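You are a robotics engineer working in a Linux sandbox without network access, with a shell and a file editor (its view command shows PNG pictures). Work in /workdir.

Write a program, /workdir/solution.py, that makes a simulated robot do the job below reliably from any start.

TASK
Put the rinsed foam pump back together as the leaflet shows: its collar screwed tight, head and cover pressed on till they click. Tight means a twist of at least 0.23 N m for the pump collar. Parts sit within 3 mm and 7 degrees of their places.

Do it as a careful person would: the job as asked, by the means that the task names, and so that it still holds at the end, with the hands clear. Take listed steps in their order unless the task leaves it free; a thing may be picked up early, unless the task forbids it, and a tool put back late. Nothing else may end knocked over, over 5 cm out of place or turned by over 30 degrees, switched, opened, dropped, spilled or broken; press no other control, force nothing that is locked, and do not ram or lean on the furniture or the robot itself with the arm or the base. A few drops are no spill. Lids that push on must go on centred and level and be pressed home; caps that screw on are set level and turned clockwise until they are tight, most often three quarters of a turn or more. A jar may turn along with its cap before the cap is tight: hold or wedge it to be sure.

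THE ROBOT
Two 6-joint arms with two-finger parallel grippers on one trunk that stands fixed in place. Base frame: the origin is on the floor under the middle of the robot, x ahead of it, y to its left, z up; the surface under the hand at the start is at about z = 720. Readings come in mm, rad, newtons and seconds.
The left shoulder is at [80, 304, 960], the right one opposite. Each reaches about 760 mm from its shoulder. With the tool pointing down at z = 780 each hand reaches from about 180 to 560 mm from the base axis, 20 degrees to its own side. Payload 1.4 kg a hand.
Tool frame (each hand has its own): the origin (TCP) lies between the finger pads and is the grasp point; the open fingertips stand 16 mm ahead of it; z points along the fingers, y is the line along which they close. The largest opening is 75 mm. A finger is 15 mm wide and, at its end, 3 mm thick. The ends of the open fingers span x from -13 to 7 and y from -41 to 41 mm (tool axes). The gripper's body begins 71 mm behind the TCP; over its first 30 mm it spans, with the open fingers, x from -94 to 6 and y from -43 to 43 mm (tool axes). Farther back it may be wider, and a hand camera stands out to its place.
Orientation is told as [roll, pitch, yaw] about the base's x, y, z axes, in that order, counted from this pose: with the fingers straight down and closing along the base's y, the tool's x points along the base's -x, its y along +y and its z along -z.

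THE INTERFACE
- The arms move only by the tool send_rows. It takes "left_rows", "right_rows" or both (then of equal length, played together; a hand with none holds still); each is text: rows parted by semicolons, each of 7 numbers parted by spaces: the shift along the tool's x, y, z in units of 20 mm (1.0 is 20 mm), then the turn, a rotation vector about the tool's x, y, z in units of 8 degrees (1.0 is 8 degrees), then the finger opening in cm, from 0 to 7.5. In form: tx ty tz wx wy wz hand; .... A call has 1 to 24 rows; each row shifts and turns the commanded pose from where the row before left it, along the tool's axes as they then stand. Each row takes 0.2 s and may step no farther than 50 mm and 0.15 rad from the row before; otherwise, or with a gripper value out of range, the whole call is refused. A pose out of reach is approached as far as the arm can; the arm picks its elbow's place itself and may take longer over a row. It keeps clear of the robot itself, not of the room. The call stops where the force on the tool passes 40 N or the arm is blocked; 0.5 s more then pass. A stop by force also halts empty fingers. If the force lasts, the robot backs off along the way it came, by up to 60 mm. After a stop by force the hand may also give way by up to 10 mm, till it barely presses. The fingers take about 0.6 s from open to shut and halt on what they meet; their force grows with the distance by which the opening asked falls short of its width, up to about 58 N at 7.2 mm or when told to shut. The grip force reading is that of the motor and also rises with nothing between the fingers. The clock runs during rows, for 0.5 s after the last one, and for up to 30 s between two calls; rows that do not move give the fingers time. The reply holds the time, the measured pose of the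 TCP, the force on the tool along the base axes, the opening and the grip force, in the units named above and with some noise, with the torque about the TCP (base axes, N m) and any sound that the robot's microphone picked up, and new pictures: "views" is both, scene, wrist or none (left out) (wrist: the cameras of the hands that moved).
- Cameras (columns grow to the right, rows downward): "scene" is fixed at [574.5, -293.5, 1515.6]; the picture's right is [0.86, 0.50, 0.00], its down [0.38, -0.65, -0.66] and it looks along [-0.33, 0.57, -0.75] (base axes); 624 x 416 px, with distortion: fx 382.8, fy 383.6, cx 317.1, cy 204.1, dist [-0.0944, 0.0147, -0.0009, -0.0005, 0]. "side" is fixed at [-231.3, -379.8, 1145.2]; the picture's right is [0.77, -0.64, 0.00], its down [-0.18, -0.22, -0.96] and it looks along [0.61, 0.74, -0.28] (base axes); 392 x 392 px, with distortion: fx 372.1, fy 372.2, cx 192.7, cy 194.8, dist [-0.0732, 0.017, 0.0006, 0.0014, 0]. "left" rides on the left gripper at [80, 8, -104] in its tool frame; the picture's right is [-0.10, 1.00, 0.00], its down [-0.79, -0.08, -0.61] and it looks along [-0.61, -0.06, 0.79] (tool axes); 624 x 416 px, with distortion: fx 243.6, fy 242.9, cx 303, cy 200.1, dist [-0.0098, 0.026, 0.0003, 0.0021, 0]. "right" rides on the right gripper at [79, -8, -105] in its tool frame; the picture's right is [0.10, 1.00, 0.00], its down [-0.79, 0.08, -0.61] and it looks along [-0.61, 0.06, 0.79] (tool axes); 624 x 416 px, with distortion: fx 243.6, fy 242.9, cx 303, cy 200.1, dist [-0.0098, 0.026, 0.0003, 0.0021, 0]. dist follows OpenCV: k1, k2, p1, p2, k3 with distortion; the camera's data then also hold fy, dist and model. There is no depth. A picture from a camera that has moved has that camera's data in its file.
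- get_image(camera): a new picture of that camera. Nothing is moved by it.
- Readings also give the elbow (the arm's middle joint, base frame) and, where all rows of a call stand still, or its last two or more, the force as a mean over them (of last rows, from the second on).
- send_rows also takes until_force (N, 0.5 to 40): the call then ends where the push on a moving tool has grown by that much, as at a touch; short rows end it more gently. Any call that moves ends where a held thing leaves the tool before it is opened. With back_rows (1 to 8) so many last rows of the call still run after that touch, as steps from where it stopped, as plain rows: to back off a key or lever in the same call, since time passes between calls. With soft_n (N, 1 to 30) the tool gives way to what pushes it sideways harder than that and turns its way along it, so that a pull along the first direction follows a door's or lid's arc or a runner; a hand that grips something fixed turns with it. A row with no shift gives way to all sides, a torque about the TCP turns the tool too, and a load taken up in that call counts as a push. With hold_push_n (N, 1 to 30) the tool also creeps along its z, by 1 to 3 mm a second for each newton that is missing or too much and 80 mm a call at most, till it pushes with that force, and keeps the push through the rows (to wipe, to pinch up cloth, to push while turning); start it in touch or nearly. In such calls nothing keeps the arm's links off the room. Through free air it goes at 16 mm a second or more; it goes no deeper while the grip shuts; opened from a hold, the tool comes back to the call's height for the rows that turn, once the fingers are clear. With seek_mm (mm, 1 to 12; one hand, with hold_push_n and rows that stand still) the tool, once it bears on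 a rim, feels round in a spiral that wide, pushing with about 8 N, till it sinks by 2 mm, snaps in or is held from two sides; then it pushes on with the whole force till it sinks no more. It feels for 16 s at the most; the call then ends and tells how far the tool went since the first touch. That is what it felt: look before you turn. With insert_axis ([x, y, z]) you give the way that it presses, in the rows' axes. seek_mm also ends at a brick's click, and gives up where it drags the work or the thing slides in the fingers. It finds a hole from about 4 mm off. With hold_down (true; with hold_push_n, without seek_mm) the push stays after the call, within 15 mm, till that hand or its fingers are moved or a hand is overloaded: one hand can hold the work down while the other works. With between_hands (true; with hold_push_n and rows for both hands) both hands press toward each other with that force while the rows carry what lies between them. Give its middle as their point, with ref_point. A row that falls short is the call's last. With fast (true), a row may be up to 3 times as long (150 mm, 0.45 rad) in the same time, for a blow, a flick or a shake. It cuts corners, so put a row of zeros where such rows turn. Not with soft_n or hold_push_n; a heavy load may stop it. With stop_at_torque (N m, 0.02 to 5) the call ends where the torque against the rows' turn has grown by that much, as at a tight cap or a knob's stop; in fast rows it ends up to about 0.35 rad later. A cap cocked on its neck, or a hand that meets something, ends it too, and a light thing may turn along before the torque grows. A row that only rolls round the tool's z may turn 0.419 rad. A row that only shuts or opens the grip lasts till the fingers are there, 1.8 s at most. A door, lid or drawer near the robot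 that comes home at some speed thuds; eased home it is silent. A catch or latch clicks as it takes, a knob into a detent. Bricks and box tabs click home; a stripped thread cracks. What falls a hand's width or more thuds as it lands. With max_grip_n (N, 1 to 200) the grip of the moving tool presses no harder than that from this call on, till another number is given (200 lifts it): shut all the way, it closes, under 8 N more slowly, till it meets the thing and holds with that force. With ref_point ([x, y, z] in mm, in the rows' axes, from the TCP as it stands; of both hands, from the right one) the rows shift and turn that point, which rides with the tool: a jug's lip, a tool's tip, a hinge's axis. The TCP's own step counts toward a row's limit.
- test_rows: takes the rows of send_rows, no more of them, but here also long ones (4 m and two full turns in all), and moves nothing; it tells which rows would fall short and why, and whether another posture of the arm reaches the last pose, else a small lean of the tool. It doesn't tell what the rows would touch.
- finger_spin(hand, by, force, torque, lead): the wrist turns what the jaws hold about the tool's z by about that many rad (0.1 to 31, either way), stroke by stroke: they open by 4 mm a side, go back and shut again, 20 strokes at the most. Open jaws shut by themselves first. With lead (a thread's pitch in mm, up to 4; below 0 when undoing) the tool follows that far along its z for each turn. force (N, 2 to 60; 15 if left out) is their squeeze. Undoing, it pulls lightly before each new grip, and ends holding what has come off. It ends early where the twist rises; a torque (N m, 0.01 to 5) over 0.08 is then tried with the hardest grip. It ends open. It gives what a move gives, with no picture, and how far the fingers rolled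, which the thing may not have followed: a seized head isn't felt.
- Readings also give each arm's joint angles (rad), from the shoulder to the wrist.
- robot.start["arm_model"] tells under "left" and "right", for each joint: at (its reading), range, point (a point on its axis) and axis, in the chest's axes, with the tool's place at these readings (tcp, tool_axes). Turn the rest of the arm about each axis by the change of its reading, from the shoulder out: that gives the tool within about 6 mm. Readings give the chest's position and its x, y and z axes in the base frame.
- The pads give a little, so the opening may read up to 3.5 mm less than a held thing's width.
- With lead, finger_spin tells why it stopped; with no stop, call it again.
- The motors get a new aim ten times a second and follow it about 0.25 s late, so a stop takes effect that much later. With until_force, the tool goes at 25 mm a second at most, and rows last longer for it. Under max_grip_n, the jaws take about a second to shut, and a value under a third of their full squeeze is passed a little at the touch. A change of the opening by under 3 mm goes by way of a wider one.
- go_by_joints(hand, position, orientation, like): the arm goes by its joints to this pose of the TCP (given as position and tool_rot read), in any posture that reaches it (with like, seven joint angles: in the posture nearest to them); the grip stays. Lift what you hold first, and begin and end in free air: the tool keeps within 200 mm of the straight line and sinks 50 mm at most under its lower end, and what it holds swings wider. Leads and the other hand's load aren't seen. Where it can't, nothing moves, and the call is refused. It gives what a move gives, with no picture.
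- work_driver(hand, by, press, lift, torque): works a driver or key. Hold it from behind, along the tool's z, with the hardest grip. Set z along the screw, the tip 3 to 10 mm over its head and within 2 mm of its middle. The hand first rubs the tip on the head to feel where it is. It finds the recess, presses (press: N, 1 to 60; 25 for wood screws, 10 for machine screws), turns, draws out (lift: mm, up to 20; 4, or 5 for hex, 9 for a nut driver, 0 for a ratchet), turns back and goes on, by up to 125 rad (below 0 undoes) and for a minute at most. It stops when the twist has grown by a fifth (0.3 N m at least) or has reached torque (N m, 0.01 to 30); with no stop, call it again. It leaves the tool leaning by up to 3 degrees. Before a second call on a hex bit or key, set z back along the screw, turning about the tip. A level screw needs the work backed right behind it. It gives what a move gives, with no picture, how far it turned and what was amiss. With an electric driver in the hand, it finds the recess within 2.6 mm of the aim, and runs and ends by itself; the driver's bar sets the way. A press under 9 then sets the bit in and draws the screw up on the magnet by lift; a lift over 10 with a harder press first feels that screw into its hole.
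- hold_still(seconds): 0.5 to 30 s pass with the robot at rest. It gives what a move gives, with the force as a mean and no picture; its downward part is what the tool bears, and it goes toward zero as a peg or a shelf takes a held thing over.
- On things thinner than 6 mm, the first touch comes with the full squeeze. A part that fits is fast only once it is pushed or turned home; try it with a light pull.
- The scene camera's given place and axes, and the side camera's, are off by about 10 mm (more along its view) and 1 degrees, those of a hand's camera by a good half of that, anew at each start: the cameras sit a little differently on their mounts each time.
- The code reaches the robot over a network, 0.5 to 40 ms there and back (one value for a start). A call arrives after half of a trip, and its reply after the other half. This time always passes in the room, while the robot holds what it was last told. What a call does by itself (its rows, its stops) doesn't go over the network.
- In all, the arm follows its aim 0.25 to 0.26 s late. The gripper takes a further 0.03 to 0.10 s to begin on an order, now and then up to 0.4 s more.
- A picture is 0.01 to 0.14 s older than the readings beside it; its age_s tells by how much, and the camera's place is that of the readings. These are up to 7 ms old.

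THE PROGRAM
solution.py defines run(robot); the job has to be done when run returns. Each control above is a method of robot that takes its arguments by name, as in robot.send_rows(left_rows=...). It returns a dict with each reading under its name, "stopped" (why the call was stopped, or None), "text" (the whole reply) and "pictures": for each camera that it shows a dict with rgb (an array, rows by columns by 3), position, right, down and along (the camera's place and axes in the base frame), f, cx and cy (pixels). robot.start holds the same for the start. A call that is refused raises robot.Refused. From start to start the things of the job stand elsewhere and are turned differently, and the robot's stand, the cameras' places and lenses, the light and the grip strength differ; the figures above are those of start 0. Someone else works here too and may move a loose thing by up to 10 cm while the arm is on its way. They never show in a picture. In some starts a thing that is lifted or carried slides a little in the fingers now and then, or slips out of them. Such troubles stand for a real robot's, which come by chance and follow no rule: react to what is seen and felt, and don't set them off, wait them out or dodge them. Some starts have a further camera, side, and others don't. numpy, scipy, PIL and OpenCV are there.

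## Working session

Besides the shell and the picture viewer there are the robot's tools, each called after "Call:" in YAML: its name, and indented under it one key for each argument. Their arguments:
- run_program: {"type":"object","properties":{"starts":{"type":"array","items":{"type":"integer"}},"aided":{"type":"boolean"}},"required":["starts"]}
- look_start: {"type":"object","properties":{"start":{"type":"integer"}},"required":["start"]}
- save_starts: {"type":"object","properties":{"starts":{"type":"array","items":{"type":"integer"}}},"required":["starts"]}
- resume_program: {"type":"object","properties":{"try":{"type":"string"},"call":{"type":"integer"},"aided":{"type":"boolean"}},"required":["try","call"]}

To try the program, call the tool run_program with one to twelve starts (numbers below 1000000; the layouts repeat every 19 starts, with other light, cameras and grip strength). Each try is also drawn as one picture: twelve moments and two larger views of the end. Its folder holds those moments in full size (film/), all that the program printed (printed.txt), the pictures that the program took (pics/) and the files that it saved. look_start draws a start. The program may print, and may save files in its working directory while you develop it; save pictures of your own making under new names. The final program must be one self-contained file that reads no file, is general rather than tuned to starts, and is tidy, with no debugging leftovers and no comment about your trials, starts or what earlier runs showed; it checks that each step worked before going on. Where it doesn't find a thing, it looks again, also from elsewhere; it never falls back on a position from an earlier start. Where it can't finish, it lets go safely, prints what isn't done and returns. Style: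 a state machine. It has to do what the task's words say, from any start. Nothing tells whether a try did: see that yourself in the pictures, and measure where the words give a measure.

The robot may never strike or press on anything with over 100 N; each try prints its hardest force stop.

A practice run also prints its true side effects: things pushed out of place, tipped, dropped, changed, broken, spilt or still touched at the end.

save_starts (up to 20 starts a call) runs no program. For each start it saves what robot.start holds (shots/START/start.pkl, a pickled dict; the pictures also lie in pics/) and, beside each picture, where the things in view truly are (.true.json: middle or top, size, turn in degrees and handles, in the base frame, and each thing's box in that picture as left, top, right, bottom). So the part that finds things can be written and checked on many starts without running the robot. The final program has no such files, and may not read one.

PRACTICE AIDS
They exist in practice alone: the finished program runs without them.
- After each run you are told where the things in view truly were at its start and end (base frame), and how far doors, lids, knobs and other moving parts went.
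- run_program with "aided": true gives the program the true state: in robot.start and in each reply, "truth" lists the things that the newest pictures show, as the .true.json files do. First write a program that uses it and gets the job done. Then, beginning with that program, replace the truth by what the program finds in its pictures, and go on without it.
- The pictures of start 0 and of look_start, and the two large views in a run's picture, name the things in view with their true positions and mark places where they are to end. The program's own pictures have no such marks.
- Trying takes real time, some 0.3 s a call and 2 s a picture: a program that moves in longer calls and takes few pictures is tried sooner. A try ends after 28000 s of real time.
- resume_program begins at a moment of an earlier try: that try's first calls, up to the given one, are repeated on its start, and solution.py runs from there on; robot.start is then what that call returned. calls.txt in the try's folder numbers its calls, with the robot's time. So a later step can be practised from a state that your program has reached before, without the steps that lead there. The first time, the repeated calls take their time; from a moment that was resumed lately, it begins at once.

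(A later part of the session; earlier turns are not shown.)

```bash
cd /workdir/dev; cat src/5_arm.py
```

```text
# ---------------------------------------------------------------- the arms

class Link:
    """The robot and its latest reply."""

    def __init__(self, robot):
        self.robot, self.reply, self.snaps = robot, robot.start, 0

    def send(self, **arguments):
        try:
            self.reply = self.robot.send_rows(**arguments)
        except self.robot.Refused as refusal:
            raise Setback(f"a motion was refused: {refusal}") from None
        self.snaps += any(line.startswith("heard") and ("snap" in line or "click" in line)
                          for line in self.reply["text"].splitlines())

    def look(self, *arms):
        self.send(views="wrist", **{arm.name + "_rows": arm.row(np.zeros(3), np.zeros(3)) for arm in arms})
        return [View(self.reply["pictures"][arm.name], arm) for arm in arms]


class Arm:
    """One arm: its readings, its calibration, what it holds (in tool axes) and its motions."""

    def __init__(self, link, room, name):
        self.link, self.room, self.name = link, room, name
        self.side = 1 if name == "left" else -1
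        self.base = np.array(link.reply["chest position"]) + [60, 300 * self.side, 0]
        self.parked = self.base + [200, 20 * self.side, 40], facing(0.1 * self.side)
        self.other, self.load, self.held_gap, self.barred = None, [], 0.0, []
        self.error, self.offset = np.zeros(15), np.zeros(3)
        self.opening = min(75.0, self.gap)
        picture = link.reply["pictures"][name]
        tcp, rot = self.reading()
        axes = np.array([picture["right"], picture["down"], picture["along"]]).T
        self.eye, self.eye_axes = find_mount(picture, rot.T @ (picture["position"] - tcp), rot.T @ axes,
                                             self.side, self.gap)

    def read(self, what):
        return np.array(self.link.reply[self.name + "_" + what], float)

    @property
    def gap(self):
        return max(float(self.read("finger_gap")), 0.0)

    def reading(self):
        return self.read("position"), Rotation.from_euler("xyz", self.read("tool_rot")).as_matrix() @ DOWN

    def joints(self):
        return inverse(self.base, *self.reading())

    def true_pose(self, q, error=None):
        error = self.error if error is None else error
        tcp, rot, _ = forward(self.base, q + joint_error(error, q))
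        return tcp + error[9:12] + rot @ error[12:], rot

    def pose(self):
        return self.true_pose(self.joints())

    def solve(self, tcp, rot):
        """The joint readings at which the tool truly has this pose."""
        q = inverse(self.base, tcp - self.error[9:12] - rot @ self.error[12:], rot)
        return q - joint_error(self.error, q - joint_error(self.error, q))

    def held(self):
        return [body.moved(*self.pose()) for body in self.load]

    def take(self, bodies):
        tcp, rot = self.pose()
        self.load, self.held_gap = [body.moved(-rot.T @ tcp, rot.T) for body in bodies], self.gap

    def faces(self, point):
        """Whether a point is well in view of the hand's camera."""
        tcp, rot = self.pose()
        sight = (point - tcp - rot @ self.eye) @ rot @ self.eye_axes
        return norm(sight) < 290 and unit(sight)[2] > 0.7

    def outline(self):
        """The arm as it stands, in groups of balls whose convex hulls cover it."""
        q = self.joints()
        links = link_balls(forward(self.base, q + joint_error(self.error, q))[2])
        return [carried(balls, *self.pose()) for balls in hand_balls(self.gap)] + [links[2:8], links[7:]]

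    def balls(self, q, gap=None, load=()):
        """The arm at some joints, as balls with the margin that each piece needs."""
        finger, thumb, palm, camera = hand_balls(self.gap if gap is None else gap)
        hand = np.vstack([finger, thumb, palm + [0, 0, 0, 4], camera + [0, 0, 0, 5]] + [body.balls() for body in load])
        links = link_balls(forward(self.base, q + joint_error(self.error, q))[2]) + [0, 0, 0, 8]
        return np.concatenate([links[..., 2:, :], carried(hand, *self.true_pose(q))], -2)

    def clearance(self, q, gap=None, load=(), without=(), beside=None, low=False):
        """The room left round the arm at each row of joints, and to the balls beside, if given.

        With low, being close to the table does not count as long as it is not touched.
        """
        free = np.full(len(q), -100.0)
        good = joint_room(q) > 0.03
        if good.any():
            balls = self.balls(q[good], gap, load)
            space = self.room.distance(balls[..., :3], (*without, "table") if low else without)
            space = np.where(balls[..., 2] - balls[..., 3] < TABLE, np.minimum(space, balls[..., 2] - TABLE), space)
            upper = balls[:, :1, :3] - self.base
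            hand = balls[:, 5:, :3] - self.base
            share = np.clip((hand * upper).sum(-1, keepdims=True) / LINKS[0] ** 2, 0, 1)
            space[:, 5:] = np.minimum(space[:, 5:], norm(hand - share * upper) - 46)
            for k in range(0, len(balls), 32) if beside is not None else ():
                apart = (cdist(balls[k:k + 32, :, :3].reshape(-1, 3), beside[:, :3]) - beside[:, 3]).min(1)
                space[k:k + 32] = np.minimum(space[k:k + 32], apart.reshape(-1, space.shape[1]))
            free[good] = (space - balls[..., 3]).min(1)
        return free

    def shuns(self, q):
        """For each row of joints, how often the arm has failed to get to about there."""
        return (np.abs(q[..., None, :] - np.reshape(self.barred, (-1, 6))).max(-1) < 0.15).sum(-1)

    def row(self, shift, rotation):
        return " ".join(f"{v:.4f}" for v in (*shift / 20, *np.degrees(rotation) / 8, self.opening / 10))

    def play(self, tcps, rots, **options):
        """Runs through read poses. False where a stop that the options asked for ended it early."""
        tcp, rot = self.reading()
        rows = []
        for next_tcp, next_rot in zip(tcps, rots):
            shift, rotation = rot.T @ (next_tcp - tcp), turn_vector(rot.T @ next_rot)
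            count = 1 + int(max(norm(shift) / 48, norm(rotation) / 0.147))
            rows += [self.row(turn(-k / count * rotation) @ shift / count, rotation / count) for k in range(count)]
            tcp, rot = next_tcp, next_rot
        for first in range(0, len(rows), 24):
            self.link.send(**{self.name + "_rows": ";".join(rows[first:first + 24])}, **options)
            if self.load and not self.holds():
                raise Setback(f"the {self.load[0].kind.name} left the fingers")
            if "out of reach" in self.link.reply["text"]:
                self.barred.append(inverse(self.base, tcp, rot))
                raise Setback(f"the {self.name} arm could not get there")
            if self.link.reply["stopped"]:
                if "until_force" in options or "stop_at_torque" in options:
                    return False
                raise Setback(self.link.reply["stopped"])
        return True

    def holds(self):
        return self.gap > max(0.6 * self.held_gap - 0.5, 0.6)

    @staticmethod
    def eased(steps):
        share = np.linspace(0, 1, 2 + int(1.5 * steps))[1:, None]
        return share * share * (3 - 2 * share)

    def line(self, tcp, rot=None, step=20, **options):
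        """Goes straight to a pose. Each call also makes up for what the last one fell short."""
        q = self.solve(tcp, self.pose()[1] if rot is None else rot)
        if joint_room(q) < -0.05:
            raise Setback(f"a pose is out of the {self.name} arm's reach")
        (start, start_rot), (end, end_rot, _) = self.reading(), forward(self.base, q)
        rotation = turn_vector(start_rot.T @ end_rot)
        share = self.eased(max(norm(end - start) / step, norm(rotation) / min(0.13, step / 100)))
        return self.play(start + share * (end - start), start_rot @ turn(share * rotation), **options)

    def settle(self, tcp, rot, within=1.2):
        """Makes up for sag and friction, but does not go on pushing against something."""
        rest = self.read("ft_force")
        for _ in range(3):
            if norm(self.pose()[0] - tcp) < within or norm(self.read("ft_force") - rest) > 7:
                break
            self.line(tcp, rot, step=8)

    def nudge(self, shift):
        """A small shift in a single row, which scatters less than a longer motion does."""
        tcp, rot = self.reading()
        self.play([tcp + rot @ self.pose()[1].T @ shift], [rot])

    def twist(self, angle):
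        """Turns the hand about the plumb line through what it pinches."""
        tcp, rot = self.pose()
        rotation = rot.T @ (angle * UP)
        pinch = np.array([0, 0, PINCH_DEPTH])
        self.link.send(**{self.name + "_rows": self.row(pinch - turn(rotation) @ pinch, rotation)})

    def swing(self, goal):
        """Goes to some joints with all of them turning evenly."""
        start = self.joints()
        tcps, rots, _ = forward(self.base, start + np.linspace(0, 1, 21)[:, None] * (goal - start))
        turns = norm(turn_vector(rots[1:] @ rots[:-1].transpose(0, 2, 1)))
        steps = 20 * max(norm(np.diff(tcps, axis=0)).max() / (25 if self.load else 40), turns.max() / 0.14)
        self.play(*forward(self.base, start + self.eased(steps) * (goal - start))[:2])

    def travel(self, tcp, rot):
        """Goes to a pose by a way that keeps clear of everything."""
        goal = self.solve(tcp, rot)
        if np.abs(goal - self.joints()).max() > 0.015:
            for q in self.route(self.joints(), goal):
                self.swing(q)

    def route(self, start, goal):
        """Joints to pass from start to goal: the cheapest way through a web whose legs are checked as needed."""
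        beside = self.other.balls(self.other.joints(), load=self.other.load)
        ends = np.array([start, goal])
        end_free, end_tcps = self.clearance(ends, None, self.load, (), beside), self.true_pose(ends)[0]
        if end_free[1] < min(-6, end_free[0]):
            self.barred.append(goal)
            raise Setback(f"there is no room for the {self.name} arm where it should go")
        near = np.vstack([self.ways_out(q) for q in ends])
        spread = np.random.default_rng(0).normal(0, 0.35, (8,) + near.shape)
        nodes = np.vstack([near, (near + spread).reshape(-1, 6)])
        nodes = np.vstack([ends, nodes[self.clearance(nodes, None, self.load, (), beside) > 2]])
        costs, checked = cdist(nodes, nodes, "chebyshev") + 0.15, set()
        while len(checked) < 900:
            before = dijkstra(costs, indices=1, return_predecessors=True)[1]
            path = [0]
            while path[-1] != 1 and path[-1] >= 0:
                path.append(before[path[-1]])
            if path[-1] < 0:
                break
            legs = [leg for leg in zip(path, path[1:]) if frozenset(leg) not in checked]
            if not legs:
                return nodes[path[1:]]
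            for a, b in legs:
                way = np.linspace(nodes[a], nodes[b], 3 + int(costs[a, b] / 0.05))
                wanted = np.minimum(20, (end_free + 0.3 * norm(self.true_pose(way)[0][:, None] - end_tcps)).min(1) - 1)
                free = self.clearance(way, None, self.load, (), beside)
                blocked = ((free - np.minimum(wanted, 0.5 * wanted)).min() < -1 or free[1:-1].min() < -50
                           or self.shuns(way[cdist(way, ends, "chebyshev").min(1) > 0.3]).any())
                costs[a, b] = costs[b, a] = np.inf if blocked else costs[a, b] + 0.3 * max((wanted - free).max(), 0)
                checked.add(frozenset((a, b)))
        self.barred.append(goal)
        raise Setback(f"the {self.name} arm has no clear way")

    def ways_out(self, q):
        """Joints to pass on leaving q: above it, behind it, and drawn in toward the shoulder."""
        tcp, rot = self.true_pose(q)
        drawn_in = np.array([q[0], -0.15, 0.15, 0.0, 0.0, q[5]])
        back = tcp + np.array([30 * UP, 70 * UP, 140 * UP, -50 * rot[:, 2], -90 * rot[:, 2] + 30 * UP,
                               90 * unit((self.base - tcp) * [1, 1, 0]) + 30 * UP])
        return np.vstack([self.solve(back, np.array([rot] * len(back))), (q + drawn_in) / 2, drawn_in])

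    def park(self):
        self.travel(*self.parked)

    def grip(self, opening, squeeze=None):
        self.opening = float(np.clip(opening, 0, 75))
        options = {"max_grip_n": squeeze} if squeeze else {}
        self.link.send(**{self.name + "_rows": self.row(np.zeros(3), np.zeros(3))}, **options)
```

```bash
cd /workdir/dev; cat src/6_plans.py
```

```text
# ---------------------------------------------------------------- planning

PINCH_DEPTH = 10.0
APPROACH = 45.0
CAMERA_PITCH = 0.658
WORK_SPOT = np.array([335.0, 150.0])


def ease(arm, tcps, rots, gap, without=(), beside=None):
    """How freely an arm can take each series of poses (last axis): up to 2, and -inf where it cannot."""
    q = arm.solve(tcps, np.broadcast_to(rots, tcps.shape + (3,)))
    merit = np.minimum(joint_room(q).min(-1), 0.45) / 0.45
    able, free = merit > 0.12, np.full(merit.shape, 20.0)
    for k in range(q.shape[-2]):
        free[able] = np.minimum(free[able], arm.clearance(q[able, k], gap, (), without, beside, low=True))
        able &= free > 0
    merit += np.sqrt(np.abs(free) / 20) - 1.5 * np.exp(-np.abs(free) / 2.5) - 2 * arm.shuns(q).max(-1)
    return np.where(able, merit, -np.inf)


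def way_out(room, body):
    """The sideways shift, mostly none, after which a part can be lifted straight up."""
    sideways = [np.zeros(3)] + [length * unit(way * [1, 1, 0]) + 3 * UP for length in (10, 30, 55, 80)
                                for way in (body.axis, *about(2, circle(12))[:, :, 0])]
    balls = body.balls()[:, :3]
    now = room.distance(balls, (body.kind, "table")).min()
    for shift in sideways:
        steps = np.vstack([np.linspace(0.2, 1, 5)[:, None] * shift, shift + np.arange(6, 100, 6)[:, None] * UP])
        if room.distance(balls + steps[:, None], (body.kind, "table")).min() > min(now, 3) - 1.0:
            return shift
    return sideways[0]


@dataclass
class Grip:
    """A way to take a part: at the height pinch, with the fingers set aside along the tool's x."""
    arm: Arm
    body: Body
    pinch: float
    play: float
    aside: float = 0.0
    rot: np.ndarray = None
    merit: float = 0.0

    @property
    def width(self):
        return self.body.kind.width_at(self.pinch)

    @property
    def opening(self):
        return min(self.width + self.play, 75)

    @property
    def tcp(self):
        """Raised where the fingertips would touch the table."""
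        tcp = self.body.at(self.pinch) + self.rot @ [self.aside, 0, -PINCH_DEPTH]
        tips = carried(np.vstack(hand_balls(self.opening)[:2]), tcp, self.rot)
        return tcp + UP * np.maximum(TABLE + 1.2 - (tips[..., 2] - tips[..., 3]).min(-1), 0)[..., None]

    @property
    def load(self):
        return self.body.moved(-self.rot.T @ self.tcp, self.rot.T)

    def on(self, body):
        """This grip on the part where it is seen now, turned with it if the arm can follow."""
        turned = replace(self, body=body, rot=swing_onto(self.body.axis, body.axis) @ self.rot)
        return turned if joint_room(self.arm.solve(turned.tcp, turned.rot)) > 0.05 else replace(self, body=body)

    def approach(self):
        """Shifts along the tool's axes from this grip to where the hand stops to look, the farthest first.

        Beside something tall, the hand looks from farther up as well and comes down away from that.
        """
        sides, backs = np.array([0, -4, 4, -8, 8]), np.array([14, 30, APPROACH, 55, 65, APPROACH + 35])
        tcps = self.tcp + grid(sides, [0], -backs) @ self.rot.T
        free = self.arm.clearance(self.arm.solve(tcps, np.array([self.rot] * len(tcps))), without=(self.body.kind, "table"))
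        free = free.reshape(len(sides), -1)
        far = free[0, 2] < 10 and free[0, -1] > free[0, 2] + 3
        side = sides[np.minimum(free[:, :6 if far else 3].min(1), 7).argmax()]
        return grid([side], [0], [-APPROACH - 35, -APPROACH - 20, -14] if far else [-APPROACH, -14])

    def leanings(self, nozzle):
        """This grip at its best for each lean of the fingers against the part's axis."""
        body = self.body
        heading, lean = grid(circle(36), np.r_[span(np.pi, 0.15), -0.07, 0.07]).T
        rot = frame(body.axis) @ facing(heading, lean)
        keep = (np.abs(rot[:, 2, 1]) < 0.2) & (rot[:, 2, 2] < -0.3)
        rot, lean = rot[keep], lean[keep]
        tcp, out = replace(self, rot=rot).tcp, way_out(self.arm.room, body)
        shut = carried(np.vstack(hand_balls(self.width + 1.5)), tcp, rot)
        poses = np.stack([tcp, *(tcp - back * rot[:, :, 2] for back in (APPROACH / 2, APPROACH))], 1)
        merit = np.minimum(ease(self.arm, poses, rot[:, None], self.opening, (body.kind,)),
                           ease(self.arm, tcp[:, None] + out + np.array([0 * UP, 25 * UP, 50 * UP]), rot[:, None],
                                self.width, (body.kind,)))
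        merit -= 2 * np.abs(rot[:, 2, 1]) + 0.5 * (1 + rot[:, 2, 2]) + 1.5 * np.abs(np.sin(lean)) * body.upright
        merit -= 8 * np.maximum(np.abs(rot @ unit(self.arm.eye) @ body.axis) - 0.88, 0) * (not body.kind.stands)
        if nozzle is not None:
            merit -= 4 * np.maximum(np.abs(rot[:, :, 1] @ nozzle) - 0.3, 0)
        able = merit > -np.inf
        merit[able] -= 1.5 * ~self.arm.room.in_sight(poses[able, 1] + rot[able] @ self.arm.eye, body.at(self.pinch), (body.kind,))
        merit[(body.distance(shut[..., :3]) - shut[..., 3]).min(1) < 0] = -np.inf
        best = [np.nonzero(lean == value)[0][merit[lean == value].argmax()] for value in np.unique(lean)]
        return [replace(self, rot=rot[k], merit=self.merit + merit[k]) for k in best if merit[k] > -np.inf]


def placings(arm, load, width, goal, rise):
    """Merits, TCPs and tool axes for bringing a held part down to goal from rise above it.

    Where the fingers, shut or opened, would meet the pump, the poses end that much higher.
    """
    rot = turn(circle(36)[:, None] * goal.axis) @ frame(goal.axis) @ frame(load.axis).T
    tcp = goal.middle - rot @ load.middle
    gap, without, lift = width + 8, (load.kind,), 0.0
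    if goal.upright and goal.at(0)[2] > TABLE + 10:
        fingers = carried(np.vstack(hand_balls(width)[:2] + hand_balls(gap)[:2]), tcp[0], rot[0])
        lifts = np.arange(0, 60, 0.5)
        free = (arm.room.distance(fingers[:, :3] + lifts[:, None, None] * UP, without) - fingers[:, 3]).min(1)
        lift = lifts[free < 1.5].max(initial=-0.5) + 0.5
    tcp = tcp + lift * UP
    merit = ease(arm, tcp[:, None] + np.array([4, 25, max(rise - lift, 50)])[:, None] * UP, rot[:, None], gap, without)
    return merit - 5 * np.abs(rot[:, 2, 1]), tcp, rot


def best_grip(arms, body, pinches, goals, rise, nozzle=None):
    """The best grip that leads to one of the goals (pairs of merit and Body), and that goal.

    Narrower openings and grips beside the part's middle are tried where the room is tight.
    """
    best = -np.inf, None, None
    ends = [body] + [replace(body, axis=-body.axis)] * (body.kind is SPRING and not body.upright)
    for play, aside, cost in ((22, 0, 0.0), (22, -3, 0.3), (11, 0, 0.5), (11, -3, 0.8), (11, 3, 0.9)):
        for arm, end, pinch in product(arms, ends, pinches):
            handicap = cost + 0.5 * (arm.side < 0)
            if best[0] > max((worth for worth, _ in goals), default=-9) + 3.4 - handicap:
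                continue
            grips = Grip(arm, end, pinch, play, aside, merit=-handicap).leanings(nozzle)
            for grip, (worth, goal) in product(sorted(grips, key=lambda grip: -grip.merit), goals):
                if grip.merit + worth + 2 > best[0]:
                    total = grip.merit + worth + placings(arm, grip.load, grip.width, goal, rise)[0].max()
                    best = max(best, (total, grip, goal), key=lambda option: option[0])
    return best


def spot_merit(room, kind, xy):
    """How good places are for setting a part down: clear of other things, and handy for both arms."""
    points = np.c_[xy, np.full(len(xy), TABLE + 15)]
    free = room.distance(points, (kind, "table")) - kind.radius
    return np.minimum(free, 55) / 30 - 3 * (free < 12) - (norm(xy - WORK_SPOT) / 130) ** 2


def free_spots(room, kind, count):
    xy = grid(np.arange(250, 450, 10), np.arange(-40, 340, 10))
    merit = spot_merit(room, kind, xy)
    for _ in range(count):
        yield merit.max(), xy[merit.argmax()]
        merit[norm(xy - xy[merit.argmax()]) < 50] = -np.inf


def waysides(arms, body, seat, rise):
    """Merits and poses in which a part may be set down, to be taken from there in a better grip."""
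    room, kind = arms[0].room, body.kind
    spots = list(free_spots(room, kind, 4))
    found = [(merit + 3, standing(kind, xy)) for merit, xy in spots if kind.stands]
    lying = []
    for merit, xy in spots if seat and not body.upright else ():
        for rest in list(other_ways(kind, xy))[::2]:
            if abs(rest.axis[2]) < 0.9 and room.distance(rest.balls()[:, :3], (kind, "table")).min() > 14:
                grips = Grip(arms[0], rest, kind.pinch, 22).leanings(None)
                onward = [grip.merit + placings(grip.arm, grip.load, grip.width, seat, rise)[0].max() for grip in grips]
                lying += [(merit / 2 + max(onward) - 3, rest)] if onward and max(onward) > -np.inf else []
        if len(lying) > 5:
            break
    return found + sorted(lying, key=lambda option: -option[0])[:8]


def viewpoints(arm, target, rises, distances, without=()):
    """Merits, TCPs, tool axes and sight lines of poses from which the camera sees target beside the fingers."""
    heading, rise, distance, below, aside = grid(circle(24), rises, distances, (0.15, 0.4), (-0.5, 0, 0.5)).T
    sight = np.c_[np.cos(rise) * np.cos(heading), np.cos(rise) * np.sin(heading), -np.sin(rise)]
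    eye = target - distance[:, None] * sight
    rot = facing(heading + aside, np.pi / 2 - rise + below - CAMERA_PITCH)
    tcp = eye - rot @ arm.eye
    merit = ease(arm, tcp[:, None], rot[:, None], 75.0) - distance / 120 - 0.2 * np.abs(aside)
    keep = merit > -np.inf
    keep[keep] = arm.clearance(arm.solve(tcp[keep], rot[keep]), 75.0) > 12
    keep[keep] = arm.room.in_sight(eye[keep], target, without)
    return merit[keep], tcp[keep], rot[keep], sight[keep]


def plan_watch(arm, mouth, merits, paths, rots):
    """Which of an arm's paths to take, and a pose from which the other hand then watches from the side."""
    view_merits, view_tcps, view_rots, sights = viewpoints(arm.other, mouth, (0.2, 0.4, 0.6), (150, 180, 215, 260), SEAT)
    view_joints = arm.other.solve(view_tcps, view_rots)
    coming = np.linspace(arm.other.solve(*arm.other.parked), view_joints, 8, axis=1)[:, 3:-1]
    best = -np.inf, None, None
    for k in np.argsort(-merits)[:24:2]:
        if merits[k] == -np.inf or not len(sights):
            break
        joints = arm.solve(paths[k], np.array([rots[k]] * len(paths[k])))
        beside = arm.balls(joints, arm.gap + 12, arm.load).reshape(-1, 4)
        own_sight = unit((mouth - paths[k, 0] - rots[k] @ arm.eye) * [1, 1, 0])
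        across = np.abs(np.cross(own_sight, unit(sights * [1, 1, 0]))[:, 2])
        merit = merits[k] + view_merits + 3 * np.minimum(across, 0.92)
        chosen = np.argsort(-merit)[:400]
        free = arm.other.clearance(view_joints[chosen], 75.0, without=(*SEAT, "table"), beside=beside)
        merit = np.where(free > 14, merit[chosen] + np.minimum(free, 35) / 25, -np.inf)
        chosen, merit = chosen[np.argsort(-merit)[:200:5]], -np.sort(-merit)[:200:5]
        free = arm.other.clearance(coming[chosen].reshape(-1, 6), 75.0, without=(*SEAT, "table"), beside=beside)
        merit += np.minimum(free.reshape(len(chosen), -1).min(1), 0) / 25
        if merit.max() > best[0]:
            v = chosen[merit.argmax()]
            best = merit.max(), k, (view_tcps[v], view_rots[v])
    if best[1] is None:
        raise Setback("there is no room for both hands at the pump")
    return best[1:]


def plan_insertion(arm, goal, rise, mouth):
    """The inserting hand's last pose, and the pose of the other hand that watches."""
    merits, tcps, rots = placings(arm, arm.load[0], arm.gap, goal, rise)
    top = goal.middle[2] + rise - (rots[0] @ arm.load[0].middle)[2]
    paths = tcps[:, None] + np.linspace(0, max(top - tcps[0, 2], 50), 3)[:, None] * UP
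    k, watch = plan_watch(arm, mouth, merits, paths, rots)
    return (tcps[k], rots[k]), watch


def collar_poses(xy, yaws, lift=0.0, lean=0.0):
    rot = facing(yaws, lean)
    return np.r_[xy[:2], TABLE + SEAT[COLLAR] + COLLAR.pinch + lift] - PINCH_DEPTH * rot[..., 2], rot


def stroke_range(arm, xy):
    """The widest run of yaws through which a hand can turn the collar, from the highest down."""
    yaws = np.arctan2(*(xy - arm.base[:2])[::-1]) - span(2.4, 0.07)
    tcp, rot = collar_poses(xy, yaws)
    able = ease(arm, tcp[:, None] + np.array([0 * UP, 45 * UP]), rot[:, None], 75.0, SEAT) > 0.9
    runs = np.split(np.arange(len(yaws)), np.nonzero(np.diff(able))[0] + 1)
    return yaws[max(runs, key=lambda run: able[run].sum())] if able.any() else yaws[:0]


HOLD_HEIGHT, HOLD_APPROACH, HOLD_TURN = 42.0, 60.0, 0.6


@dataclass
class Hold:
    """How one hand holds the bottle, at xy and lift over the table, while the other turns the collar.

    The turning hand leans by lean, takes the collar at first_yaw and starts each stroke at yaw.
    """
    xy: np.ndarray
    lift: float
    rot: np.ndarray
    first_yaw: float
    yaw: float
    lean: float


def plan_hold(turner, spot):
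    """The merit of the best Hold, and that Hold. There is room for both hands only with the pump lifted."""
    holder, best = turner.other, (-np.inf, None)
    heading, lean = grid(circle(36), (1.3, 1.4, 1.5)).T
    rots, tilts, yaws = facing(heading, lean), np.array([0, -0.25, -0.5]), circle(36)
    tcp, rot = collar_poses(spot, yaws, 0, tilts[:, None])
    taking = ease(turner, np.stack([tcp, tcp - 40 * rot[..., 2], tcp + 80 * UP], -2), rot[..., None, :, :], 72.0, PUMP_BELOW_MESH)
    for xy, lift in product((spot, *grid((330, 390), (80, 160))), (50, 80, 130)):
        worth = -lift / 150 - norm(xy - spot) / 150
        if worth + 6 < best[0]:
            continue
        tcps = np.r_[xy, TABLE + lift + HOLD_HEIGHT] - np.array([4, HOLD_APPROACH])[:, None] * rots[:, None, :, 2]
        merits = worth + ease(holder, tcps, rots[:, None], 75.0, PUMP_BELOW_MESH)
        merits[holder.clearance(holder.solve(tcps[:, 0], rots), 75.0, without=PUMP_BELOW_MESH) < 4] = -np.inf
        for k in np.argsort(-merits)[:8]:
            if merits[k] + 4 <= best[0]:
                break
            middle, tilt = grid(heading[k] + span(0.6, 0.3), tilts).T
            tcp, rot = collar_poses(xy, middle[:, None] + [HOLD_TURN / 2, 0, -HOLD_TURN / 2], lift, tilt[:, None])
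            beside = holder.balls(holder.solve(tcps[k, 0], rots[k]), 75.0)
            free = turner.clearance(turner.solve(tcp, rot).reshape(-1, 6), 62.0, (), PUMP_BELOW_MESH, beside)
            free = free.reshape(-1, 3).min(1)
            merit = merits[k] + ease(turner, tcp, rot, 62.0, PUMP_BELOW_MESH) + np.minimum(free, 30) / 15 + tilt
            merit += np.tile(np.minimum(taking.max(1) - 1.5, 0), len(merit) // len(tilts))
            merit[free < 10] = -np.inf
            j = merit.argmax()
            if merit[j] > best[0]:
                best = merit[j], Hold(xy, lift, rots[k], yaws[taking[j % len(tilts)].argmax()],
                                      middle[j] + HOLD_TURN / 2, tilt[j])
    return best
```

```bash
cd /workdir/dev; sed -n 1,420p src/7_job.py
```

```text
# ---------------------------------------------------------------- the job

# Survey poses: x, y, z, heading, lean and roll.
SURVEY = {
    "right": [(280, 20, 940, 0.2, 0, 0), (330, 30, 950, 0.9, 0.15, 0.3), (380, 130, 990, 1.1, 0.8, 0),
              (350, -50, 940, 1.9, 0, 0), (420, -50, 940, 0.4, 0.2, 0), (300, -120, 950, 0.7, 0.3, -0.3),
              (260, -100, 940, 0.1, -0.2, 0)],
    "left": [(290, 340, 950, 0, 0, 0), (400, 330, 930, 0.3, 0.1, 0), (420, 200, 930, -0.3, 0.15, 0),
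             (330, 200, 930, 0.9, 0, 0), (240, 300, 930, -0.1, -0.25, 0.3), (350, 200, 930, -1.7, 0, 0),
             (400, 130, 980, -0.5, 0.6, 0), (340, 40, 950, -0.9, 0.2, -0.3), (260, 120, 930, -0.2, -0.2, 0)]}


@dataclass
class Gate:
    """A height of a part's foot at which it can catch on a rim.

    It would with what lies tip mm over its foot, unless that is centred to within so many mm. The
    part is measured against the rim while its foot is still lead mm higher.
    """
    level: float
    within: float = 0.45
    tip: float = 0.0
    lead: float = 5.0


@dataclass
class Joint:
    """How a part goes onto the pump. Heights are those of its foot over the table."""
    receiver: Kind
    hover: float
    gates: tuple
    snaps: bool = False


JOINTS = {BARREL: Joint(BOTTLE, 140, (Gate(36, 0.8, tip=82),)),
          SPRING: Joint(BARREL, 146, (Gate(126, 2.0),)),
          PIN: Joint(BARREL, 146, (Gate(98, 0.8, lead=33),)),
          PISTON: Joint(BARREL, 146, (Gate(126),)),
          COLLAR: Joint(PISTON, 172, (Gate(127.2, tip=20.5, lead=24),)),
          MESH: Joint(PISTON, 166, (Gate(147.7),)),
          HEAD: Joint(MESH, 176, (Gate(158),), snaps=True),
          COVER: Joint(COLLAR, 184, (Gate(166.4, 1.5), Gate(130)), snaps=True)}
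ON_THREAD, THREAD = 112.0, 9.5
TIGHT, PRESS = 0.45, 13.0
MOST_SETBACKS = 40


class Job:
    """The state machine: each state is a method that returns the next one."""

    def __init__(self, robot):
        self.link = Link(robot)
        self.room = Room(np.array(robot.start["chest position"], float))
        self.arms = [Arm(self.link, self.room, name) for name in ("left", "right")]
        self.arms[0].other, self.arms[1].other = self.arms[::-1]
        self.views = [View(robot.start["pictures"][arm.name], arm) for arm in self.arms]
        self.pump, self.on_bottle, self.last_seen = [], [BOTTLE], {}
        self.surveyed = self.unchecked = self.run_down = self.twisted = self.tight = False
        self.hand, self.goal, self.nozzle, self.hold = self.arms[0], None, None, None
        self.setbacks, self.jams, self.presses, self.height_error = 0, 0, 0, 0.0

    def run(self):
        state = self.survey
        while state:
            try:
                state = state()
            except Setback as setback:
                print(f"setback: {setback}")
                self.setbacks += 1
                state = self.recover if self.setbacks < MOST_SETBACKS else self.give_up

    @property
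    def kind(self):
        """The part whose turn it is."""
        return next((kind for kind in SEAT if kind not in self.pump), None)

    @property
    def carrier(self):
        return next((arm for arm in self.arms if arm.load), None)

    @property
    def spot(self):
        """Where the pump stands, or last stood."""
        return (self.room.parts[BOTTLE].middle if BOTTLE in self.room.parts else self.last_seen[BOTTLE])[:2]

    def level(self, kind):
        """How high a part's foot should be over the table for now."""
        return ON_THREAD if kind is COLLAR and not self.run_down else SEAT[kind]

    def put_pump(self, xy):
        for kind in self.pump:
            self.room.parts[kind] = standing(kind, xy, self.level(kind))

    def over_pump(self, body):
        return bool(self.pump) and norm(body.middle[:2] - self.spot) < 30 and body.middle[2] > TABLE + 60

    def choose(self):
        """Decides on the next step of the leaflet."""
        self.room.clutter = 0.0
        if self.carrier and len(self.carrier.load) > 1:
            return self.free_bottle
        if self.pump and BOTTLE not in self.room.parts:
            return self.find_pump
        if self.carrier:
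            return self.put_down if self.goal else self.insert if self.jams < 2 else self.set_aside
        if self.unchecked:
            return self.check
        if COLLAR in self.pump and not self.tight:
            return self.check_collar if self.run_down else self.screw
        kind = self.kind
        if kind is None:
            return self.finish
        body = self.room.parts.get(kind) or self.hunt(kind)
        if kind is BOTTLE and body.upright and self.stands_well(body):
            return self.start_pump
        if not body.upright or self.hemmed_in(body):
            seen, _ = self.study(body)
            if seen is None:
                self.lose(kind, "is not where it seemed to be")
            self.room.parts[kind] = seen
        return self.fetch

    # ------------------------------------------------------------ finding things

    def survey(self):
        """Looks over the table, calibrates the arms by what they saw, and maps the room."""
        views = self.views[:2]
        for arm in self.arms:
            arm.grip(0)
        for arm in self.arms[::-1]:
            arm.other.park()
            for *place, heading, lean, roll in SURVEY[arm.name]:
                arm.travel(np.array(place) + 8 * self.setbacks * UP, facing(heading + 0.1 * self.setbacks, lean, roll))
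                views += self.link.look(arm)
        bearings = agreeing([bearing(view, body) for view in views for body in coloured_parts(view)], 45)
        if len({kind for _, kind, _, _ in bearings} | {PIN}) < 3 or all(b[1] is not PIN for b in bearings):
            raise Setback("too few parts were seen")
        room = self.room
        room.parts = {kind: as_laid_out(kind, xy) for kind, xy in adjust(self.arms, bearings).items()}
        for view in views:
            view.place(np.zeros(3))
        room.blocks.update(holder=find_holder(views, room.parts[PIN]), leaflet=find_leaflet(views), wall=find_wall(views),
                           housings=find_housings(views, min(body.middle[1] for body in room.parts.values())))
        for kind in (BOTTLE, BARREL, COLLAR, PISTON, MESH, HEAD, COVER, SPRING):
            if kind not in room.parts and (body := search(views, room, kind, WORK_AREA)):
                room.parts[kind] = body
        self.views, self.surveyed = views, True
        return self.choose

    def look_at(self, target, kinds, earlier=(), rises=(0.7, 1.0), distances=(190, 240)):
        """A picture of a place where some parts may be, from another side than the earlier ones."""
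        if kinds == (BOTTLE,):
            rises, distances = (0.95, 1.2), (300, 350)
        options = []
        for arm in (arm for arm in self.arms if not arm.load):
            merits, tcps, rots, sights = viewpoints(arm, target, rises, distances, kinds)
            for view in earlier:
                if view.shows(target) and norm(target - view.eye) < distances[-1] + 90:
                    merits = merits - 3 * np.maximum(sights @ unit(target - view.eye) - 0.5, 0)
            if len(merits):
                best = merits.argmax()
                options.append((merits[best] - 0.3 * (arm is not self.hand), arm, tcps[best], rots[best]))
        if not options:
            return [] if distances[-1] > 300 else self.look_at(target, kinds, earlier, (rises[-1], 1.35), (250, 310))
        _, arm, tcp, rot = max(options, key=lambda option: option[0])
        self.make_way(arm)
        arm.grip(75)
        arm.travel(tcp, rot)
        view, = self.link.look(arm)
        align(view, self.room.blocks["holder"], target)
        return [view]

    def make_way(self, arm):
        self.hand = arm
        arm.other.park()

    def find(self, views, kind, region, expected=None):
        top = COLLAR if COLLAR in self.pump else BARREL
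        return (kind is BOTTLE and top in self.pump and search_neck(views, top, self.level(top), region)
                or search(views, self.room, kind, region, expected))

    def study(self, body, follow=True):
        """Looks at a part closely from two sides and finds it anew in those pictures, or where it has gone meanwhile."""
        views = []
        for _ in range(2):
            views += self.look_at(np.r_[body.middle[:2], max(body.middle[2], TABLE + 12)], (body.kind,), views)
        seen = self.find(views, body.kind, around(body.middle, 40 + body.kind.height / 2), body.middle)
        trace("study", views, body, seen)
        moved = follow and not seen and self.find(views[-1:], body.kind, around(body.middle, 130))
        return self.study(moved, False) if moved else (seen, views)

    def hunt(self, kind):
        """Looks for a part where it is likeliest and has been looked for least, till it is found."""
        (x0, y0), (x1, y1) = WORK_AREA
        places = grid(np.arange(x0 + 10, x1, 20), np.arange(y0 + 10, y1, 20), [TABLE + 14])
        places = places[self.room.distance(places, ("table",)) > 3]
        near = self.last_seen.get(kind)
        hope = np.ones(len(places)) if near is None else 0.03 + np.exp(-(norm(places[:, :2] - near[:2]) / 110) ** 2)
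        views, counted = [], self.views if near is None else []
        self.room.clutter = max([kind.height if kind.stands else 2 * kind.radius]
                                + [SEAT[part] + part.height for part in self.pump if kind is BOTTLE])
        for _ in range(16):
            for view in counted:
                seen = view.shows(places) & (norm(places - view.eye) < 380) & self.room.in_sight(view.eye, places)
                hope[seen] *= 0.3
            target = places[((cdist(places, places) < 50) @ hope * hope).argmax()]
            counted = self.look_at(target, (kind,), views)
            views += counted
            hope[norm(places - target) < 30] *= 0.5
            body = self.find(views, kind, around(target, 170)) if counted else None
            trace("hunt", views, kind, target, body)
            if body:
                seen, counted = self.study(body)
                if seen:
                    self.room.parts[kind], self.room.clutter = seen, 0.0
                    return seen
                views = list(counted)
                self.room.missed.append((kind, body.middle))
        self.setbacks += MOST_SETBACKS // 4
        self.unchecked, self.room.missed = kind is not BOTTLE, []
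        raise Setback(f"the {kind.name} is nowhere to be seen")

    def lose(self, kind, why):
        """Forgets where a part is. One that was to be taken off the pump again is looked for there first."""
        self.unchecked |= self.over_pump(self.room.parts[kind])
        self.last_seen[kind], self.nozzle = self.room.parts.pop(kind).middle, None
        self.room.missed.append((kind, self.last_seen[kind]))
        raise Setback(f"the {kind.name} {why}")

    def find_pump(self):
        """Looks for the pump. If it has fallen over, only what the collar holds is still on it."""
        for kind in self.pump:
            self.room.parts.pop(kind, None)
        bottle = self.hunt(BOTTLE)
        if bottle.upright:
            self.put_pump(bottle.middle)
            self.tight &= MESH in self.pump or self.stands_well(bottle)
            self.twisted &= self.tight
            return self.choose
        self.on_bottle, self.pump, self.unchecked = self.pump if self.run_down else [BOTTLE], [], False
        return self.set_aside if self.carrier else self.choose

    def outside(self):
        """The parts of the pump that can be seen from outside."""
        hidden = [SPRING, PIN] + [BARREL] * (COLLAR in self.pump) + [PISTON, MESH] * (HEAD in self.pump)
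        return [self.room.parts[kind] for kind in self.pump if kind not in hidden]

    def sight_pump(self, view):
        """Finds the pump anew in a picture of the hand that is over it."""
        pump = self.outside()
        (moved,), (merit,) = likeliest([sightings(view, pump, pump, 18)], [(1,)], [(8, 8, 2)])
        trace("seen", view, pump[-1].moved(moved), pump[-1], merit)
        if merit < 0.6:
            self.lose(BOTTLE, "is not where it was")
        self.put_pump(self.spot + moved[:2])

    def compare(self, arm, extra, spread, reach):
        """The pump's outside and one more body, measured by both cameras, at the places that this arm reckons with.

        The pump may be reach mm off, and the other body by about spread (in x, y, z and rad). Unless
        the arm holds that body, it is taken to sit on the pump.
        """
        views = own, side = self.link.look(arm, arm.other)
        side.place(arm.other.offset)
        side.mask()
        pump, tied = [body for body in self.outside() if body.kind is not extra.kind], not arm.load
        sighted = [sightings(view, group, pump + [extra], reach + 5) for view in views for group in (pump, [extra])]
        (moved, slid, off), merits = likeliest(
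            sighted, [(1, 0, 0), (tied, 1, 0), (1, 0, -1), (tied, 1, -1)],
            [(reach / 2, reach / 2, 3), np.maximum(spread[:3], 1.5), [reach / 2] * 3])
        trace("merits", merits, moved, slid, off)
        if merits[0] + merits[2] < 0.5:
            self.lose(BOTTLE, "is not where it was")
        lift = moved[2] * UP
        for view, shift in ((own, -lift), (side, side.shift + off - lift)):
            view.place(shift)
            view.mask()
        bodies = [replace(body, middle=body.middle + moved - lift) for body in pump]
        bodies += [replace(extra, middle=extra.middle + tied * moved + slid - lift)]
        bodies = fit(views, bodies, [(1, 1, 0.5, 0.003)] * len(pump) + [spread], views, (3, 2, 1.5, 1.5))
        bodies = {body.kind: body.moved(-own.shift) for body in bodies}
        trace("compare", own, side, bodies)
        arm.other.offset = side.shift - own.shift
        self.put_pump(np.mean([bodies[body.kind].middle[:2] for body in pump], 0))
        self.height_error = own.shift[2]
        return bodies

    def inspect(self, kind):
        """A part of the pump as it is seen to sit, and how far that is over its seat."""
        mouth = np.r_[self.spot, TABLE + SEAT[kind] + kind.height / 2]
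        if not self.hand.faces(mouth):
            self.look_at(mouth, SEAT)
        arm = self.hand
        if not arm.other.faces(mouth) or arm.other.gap < 70:
            tcp, rot = arm.pose()
            _, watch = plan_watch(arm, mouth, np.zeros(1), tcp[None, None], rot[None])
            arm.other.grip(75)
            arm.other.travel(*watch)
        seen = self.compare(arm, standing(kind, self.spot, self.level(kind)), (1, 1, 3, 0.03), 12)[kind]
        seen.middle = seen.middle + self.height_error * UP
        trace("check", seen)
        return seen, seen.at(0)[2] - TABLE - SEAT[kind]

    def peer(self, kind):
        """The spring or the pin as it is seen to sit in the barrel from above, or None."""
        views = self.look_at(np.r_[self.spot, TABLE + 126], SEAT, rises=(1.45,), distances=(160, 190))
        if not views:
            raise Setback("there is no way to look into the barrel")
        self.sight_pump(views[0])
        body = standing(kind, self.spot, SEAT[kind])
        off = find_in_bore(views[0], refine(views, replace(self.room.parts[BARREL], floor=TABLE + 118)), kind)
        trace("peer", views[0], body, off)
        return None if off is None else replace(body, middle=body.middle + off)

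    # ------------------------------------------------------------ fetching a part

    def hemmed_in(self, body):
        """Whether something taller stands right beside a part on the table."""
        return self.room.distance(body.at(body.kind.height + 25), (*SEAT, "table")) < 20

    def stands_well(self, bottle):
        xy = bottle.middle[:2]
        return (spot_merit(self.room, BOTTLE, xy[None])[0] > min(next(free_spots(self.room, BOTTLE, 1))[0] - 0.8, 0.5)
                and len(stroke_range(self.arms[0], xy)) > 35)

    def start_pump(self):
        self.pump = list(self.on_bottle)
        self.put_pump(self.spot)
        return self.choose

    def fetch(self):
        """Picks the next part in a grip that leads to its seat or, failing that, to a better place."""
        kind = self.kind
        body, merit, grip, seat, rise = self.room.parts[kind], -np.inf, None, None, 60
        if kind is not BOTTLE:
            seat, rise = standing(kind, self.spot, SEAT[kind]), JOINTS[kind].hover - SEAT[kind]
            merit, grip, _ = best_grip(self.arms, body, [kind.pinch], [(0, seat)], rise, self.nozzle)
        self.goal = None
        if merit < 1.5:
            pinches = kind.pinches[kind is BOTTLE and self.run_down:]
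            _, other, self.goal = best_grip(self.arms, body, pinches, waysides(self.arms, body, seat, rise), 60, self.nozzle)
            grip = other or grip
        if grip is None:
            self.lose(kind, "cannot be gripped where it seems to be")
        trace("grip", grip, self.goal)
        self.pick(grip)
        return self.choose

    def sight_part(self, grip, reach):
        """The part that a hand is about to take, found anew, or placed by the cage that hides it."""
        view, = self.link.look(grip.arm)
        kind = grip.body.kind
        body = replace(grip.body, middle=self.room.parts[kind].middle)
        align(view, self.room.blocks["holder"], body.middle)
        if self.room.in_sight(view.eye, body.at(grip.pinch), SEAT):
            body = locate(view, body, reach)
            trace("pick", view, body, self.room.parts[kind])
            if body.score < (0.38 if kind.pale else 0.25):
                self.lose(kind, "is not where it was")
            self.room.parts[kind] = body
        if kind is HEAD and body.upright and self.nozzle is None:
            self.nozzle = find_nozzle(view, body)
            trace("nozzle", self.nozzle)
            if abs(self.nozzle @ grip.rot[:, 1]) > 0.5:
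                raise Setback("the head's nozzle would be between the fingers")
        return body.moved(-view.shift)

    def pick(self, grip):
        arm, kind, planned = grip.arm, grip.body.kind, grip.body.middle
        self.make_way(arm)
        arm.grip(grip.opening)
        first, *stops = grip.approach()
        arm.travel(grip.tcp + grip.rot @ first, grip.rot)
        for stop in (*stops, np.zeros(3)):
            seen = self.sight_part(grip, 16 if stop.any() else 7)
            if norm(seen.middle - planned) > 14:
                raise Setback(f"the {kind.name} has moved")
            grip = grip.on(seen)
            tcp = grip.tcp + grip.rot @ stop
            if not arm.line(tcp, grip.rot, step=8, until_force=12):
                arm.barred.append(arm.solve(grip.tcp, grip.rot))
                raise Setback(f"a finger met something at the {kind.name}")
            arm.settle(tcp, grip.rot, 0.7)
        out = np.zeros(3) if self.over_pump(seen) else way_out(self.room, self.room.parts[kind])
        arm.grip(0, kind.squeeze)
        trace("gap", arm.gap, grip.width)
        if not (max(grip.width - 4.5, 1) < arm.gap < grip.width + (10 if kind is HEAD else 5)):
            arm.grip(grip.opening)
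            self.lose(kind, "is not between the fingers")
        del self.room.parts[kind]
        arm.take([seen])
        arm.load, self.nozzle, self.jams = [centred(arm.load[0], grip.pinch)], None, 0
        if out.any():
            arm.line(arm.pose()[0] + out, grip.rot, step=6)
        self.lift(arm, 50)

    def lift(self, arm, least=0):
        """Raises what a hand holds off the table or out of the pump."""
        (tcp, rot), body = arm.pose(), arm.held()[0]
        wanted = JOINTS[body.kind].hover if body.kind in JOINTS and self.over_pump(body) else 45
        rise = max(least, TABLE + wanted - body.balls()[:, 2].min())
        if rise > 3:
            arm.line(tcp + rise * UP, rot, step=12)

    @staticmethod
    def lower(arm, tcp, rot, push, beyond):
        """Goes straight down to tcp and up to beyond mm farther, till it pushes with push newtons.

        The push is judged both by the force reading and by how far the soft arm falls short. Gives
        how far over tcp it ended.
        """
        rest, short = arm.read("ft_force")[2], 0.0
        while (over := (arm.pose()[0] - tcp)[2]) > 0.7 - beyond and arm.read("ft_force")[2] - rest + 1.2 * short < 2 * push:
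            goal = max(over - np.clip(over - 7, 3, 9), -beyond)
            arm.line(tcp + goal * UP, rot, step=5)
            short = max(short + (arm.pose()[0] - tcp)[2] - goal - 0.3, 0)
            trace("steer", np.r_[0, 0, tcp[2] - arm.pose()[0][2]] + [short, 0, 0], 0, arm.read("ft_force")[2] - rest)
        if short > 2:
            arm.nudge(short * UP)
        return over
```

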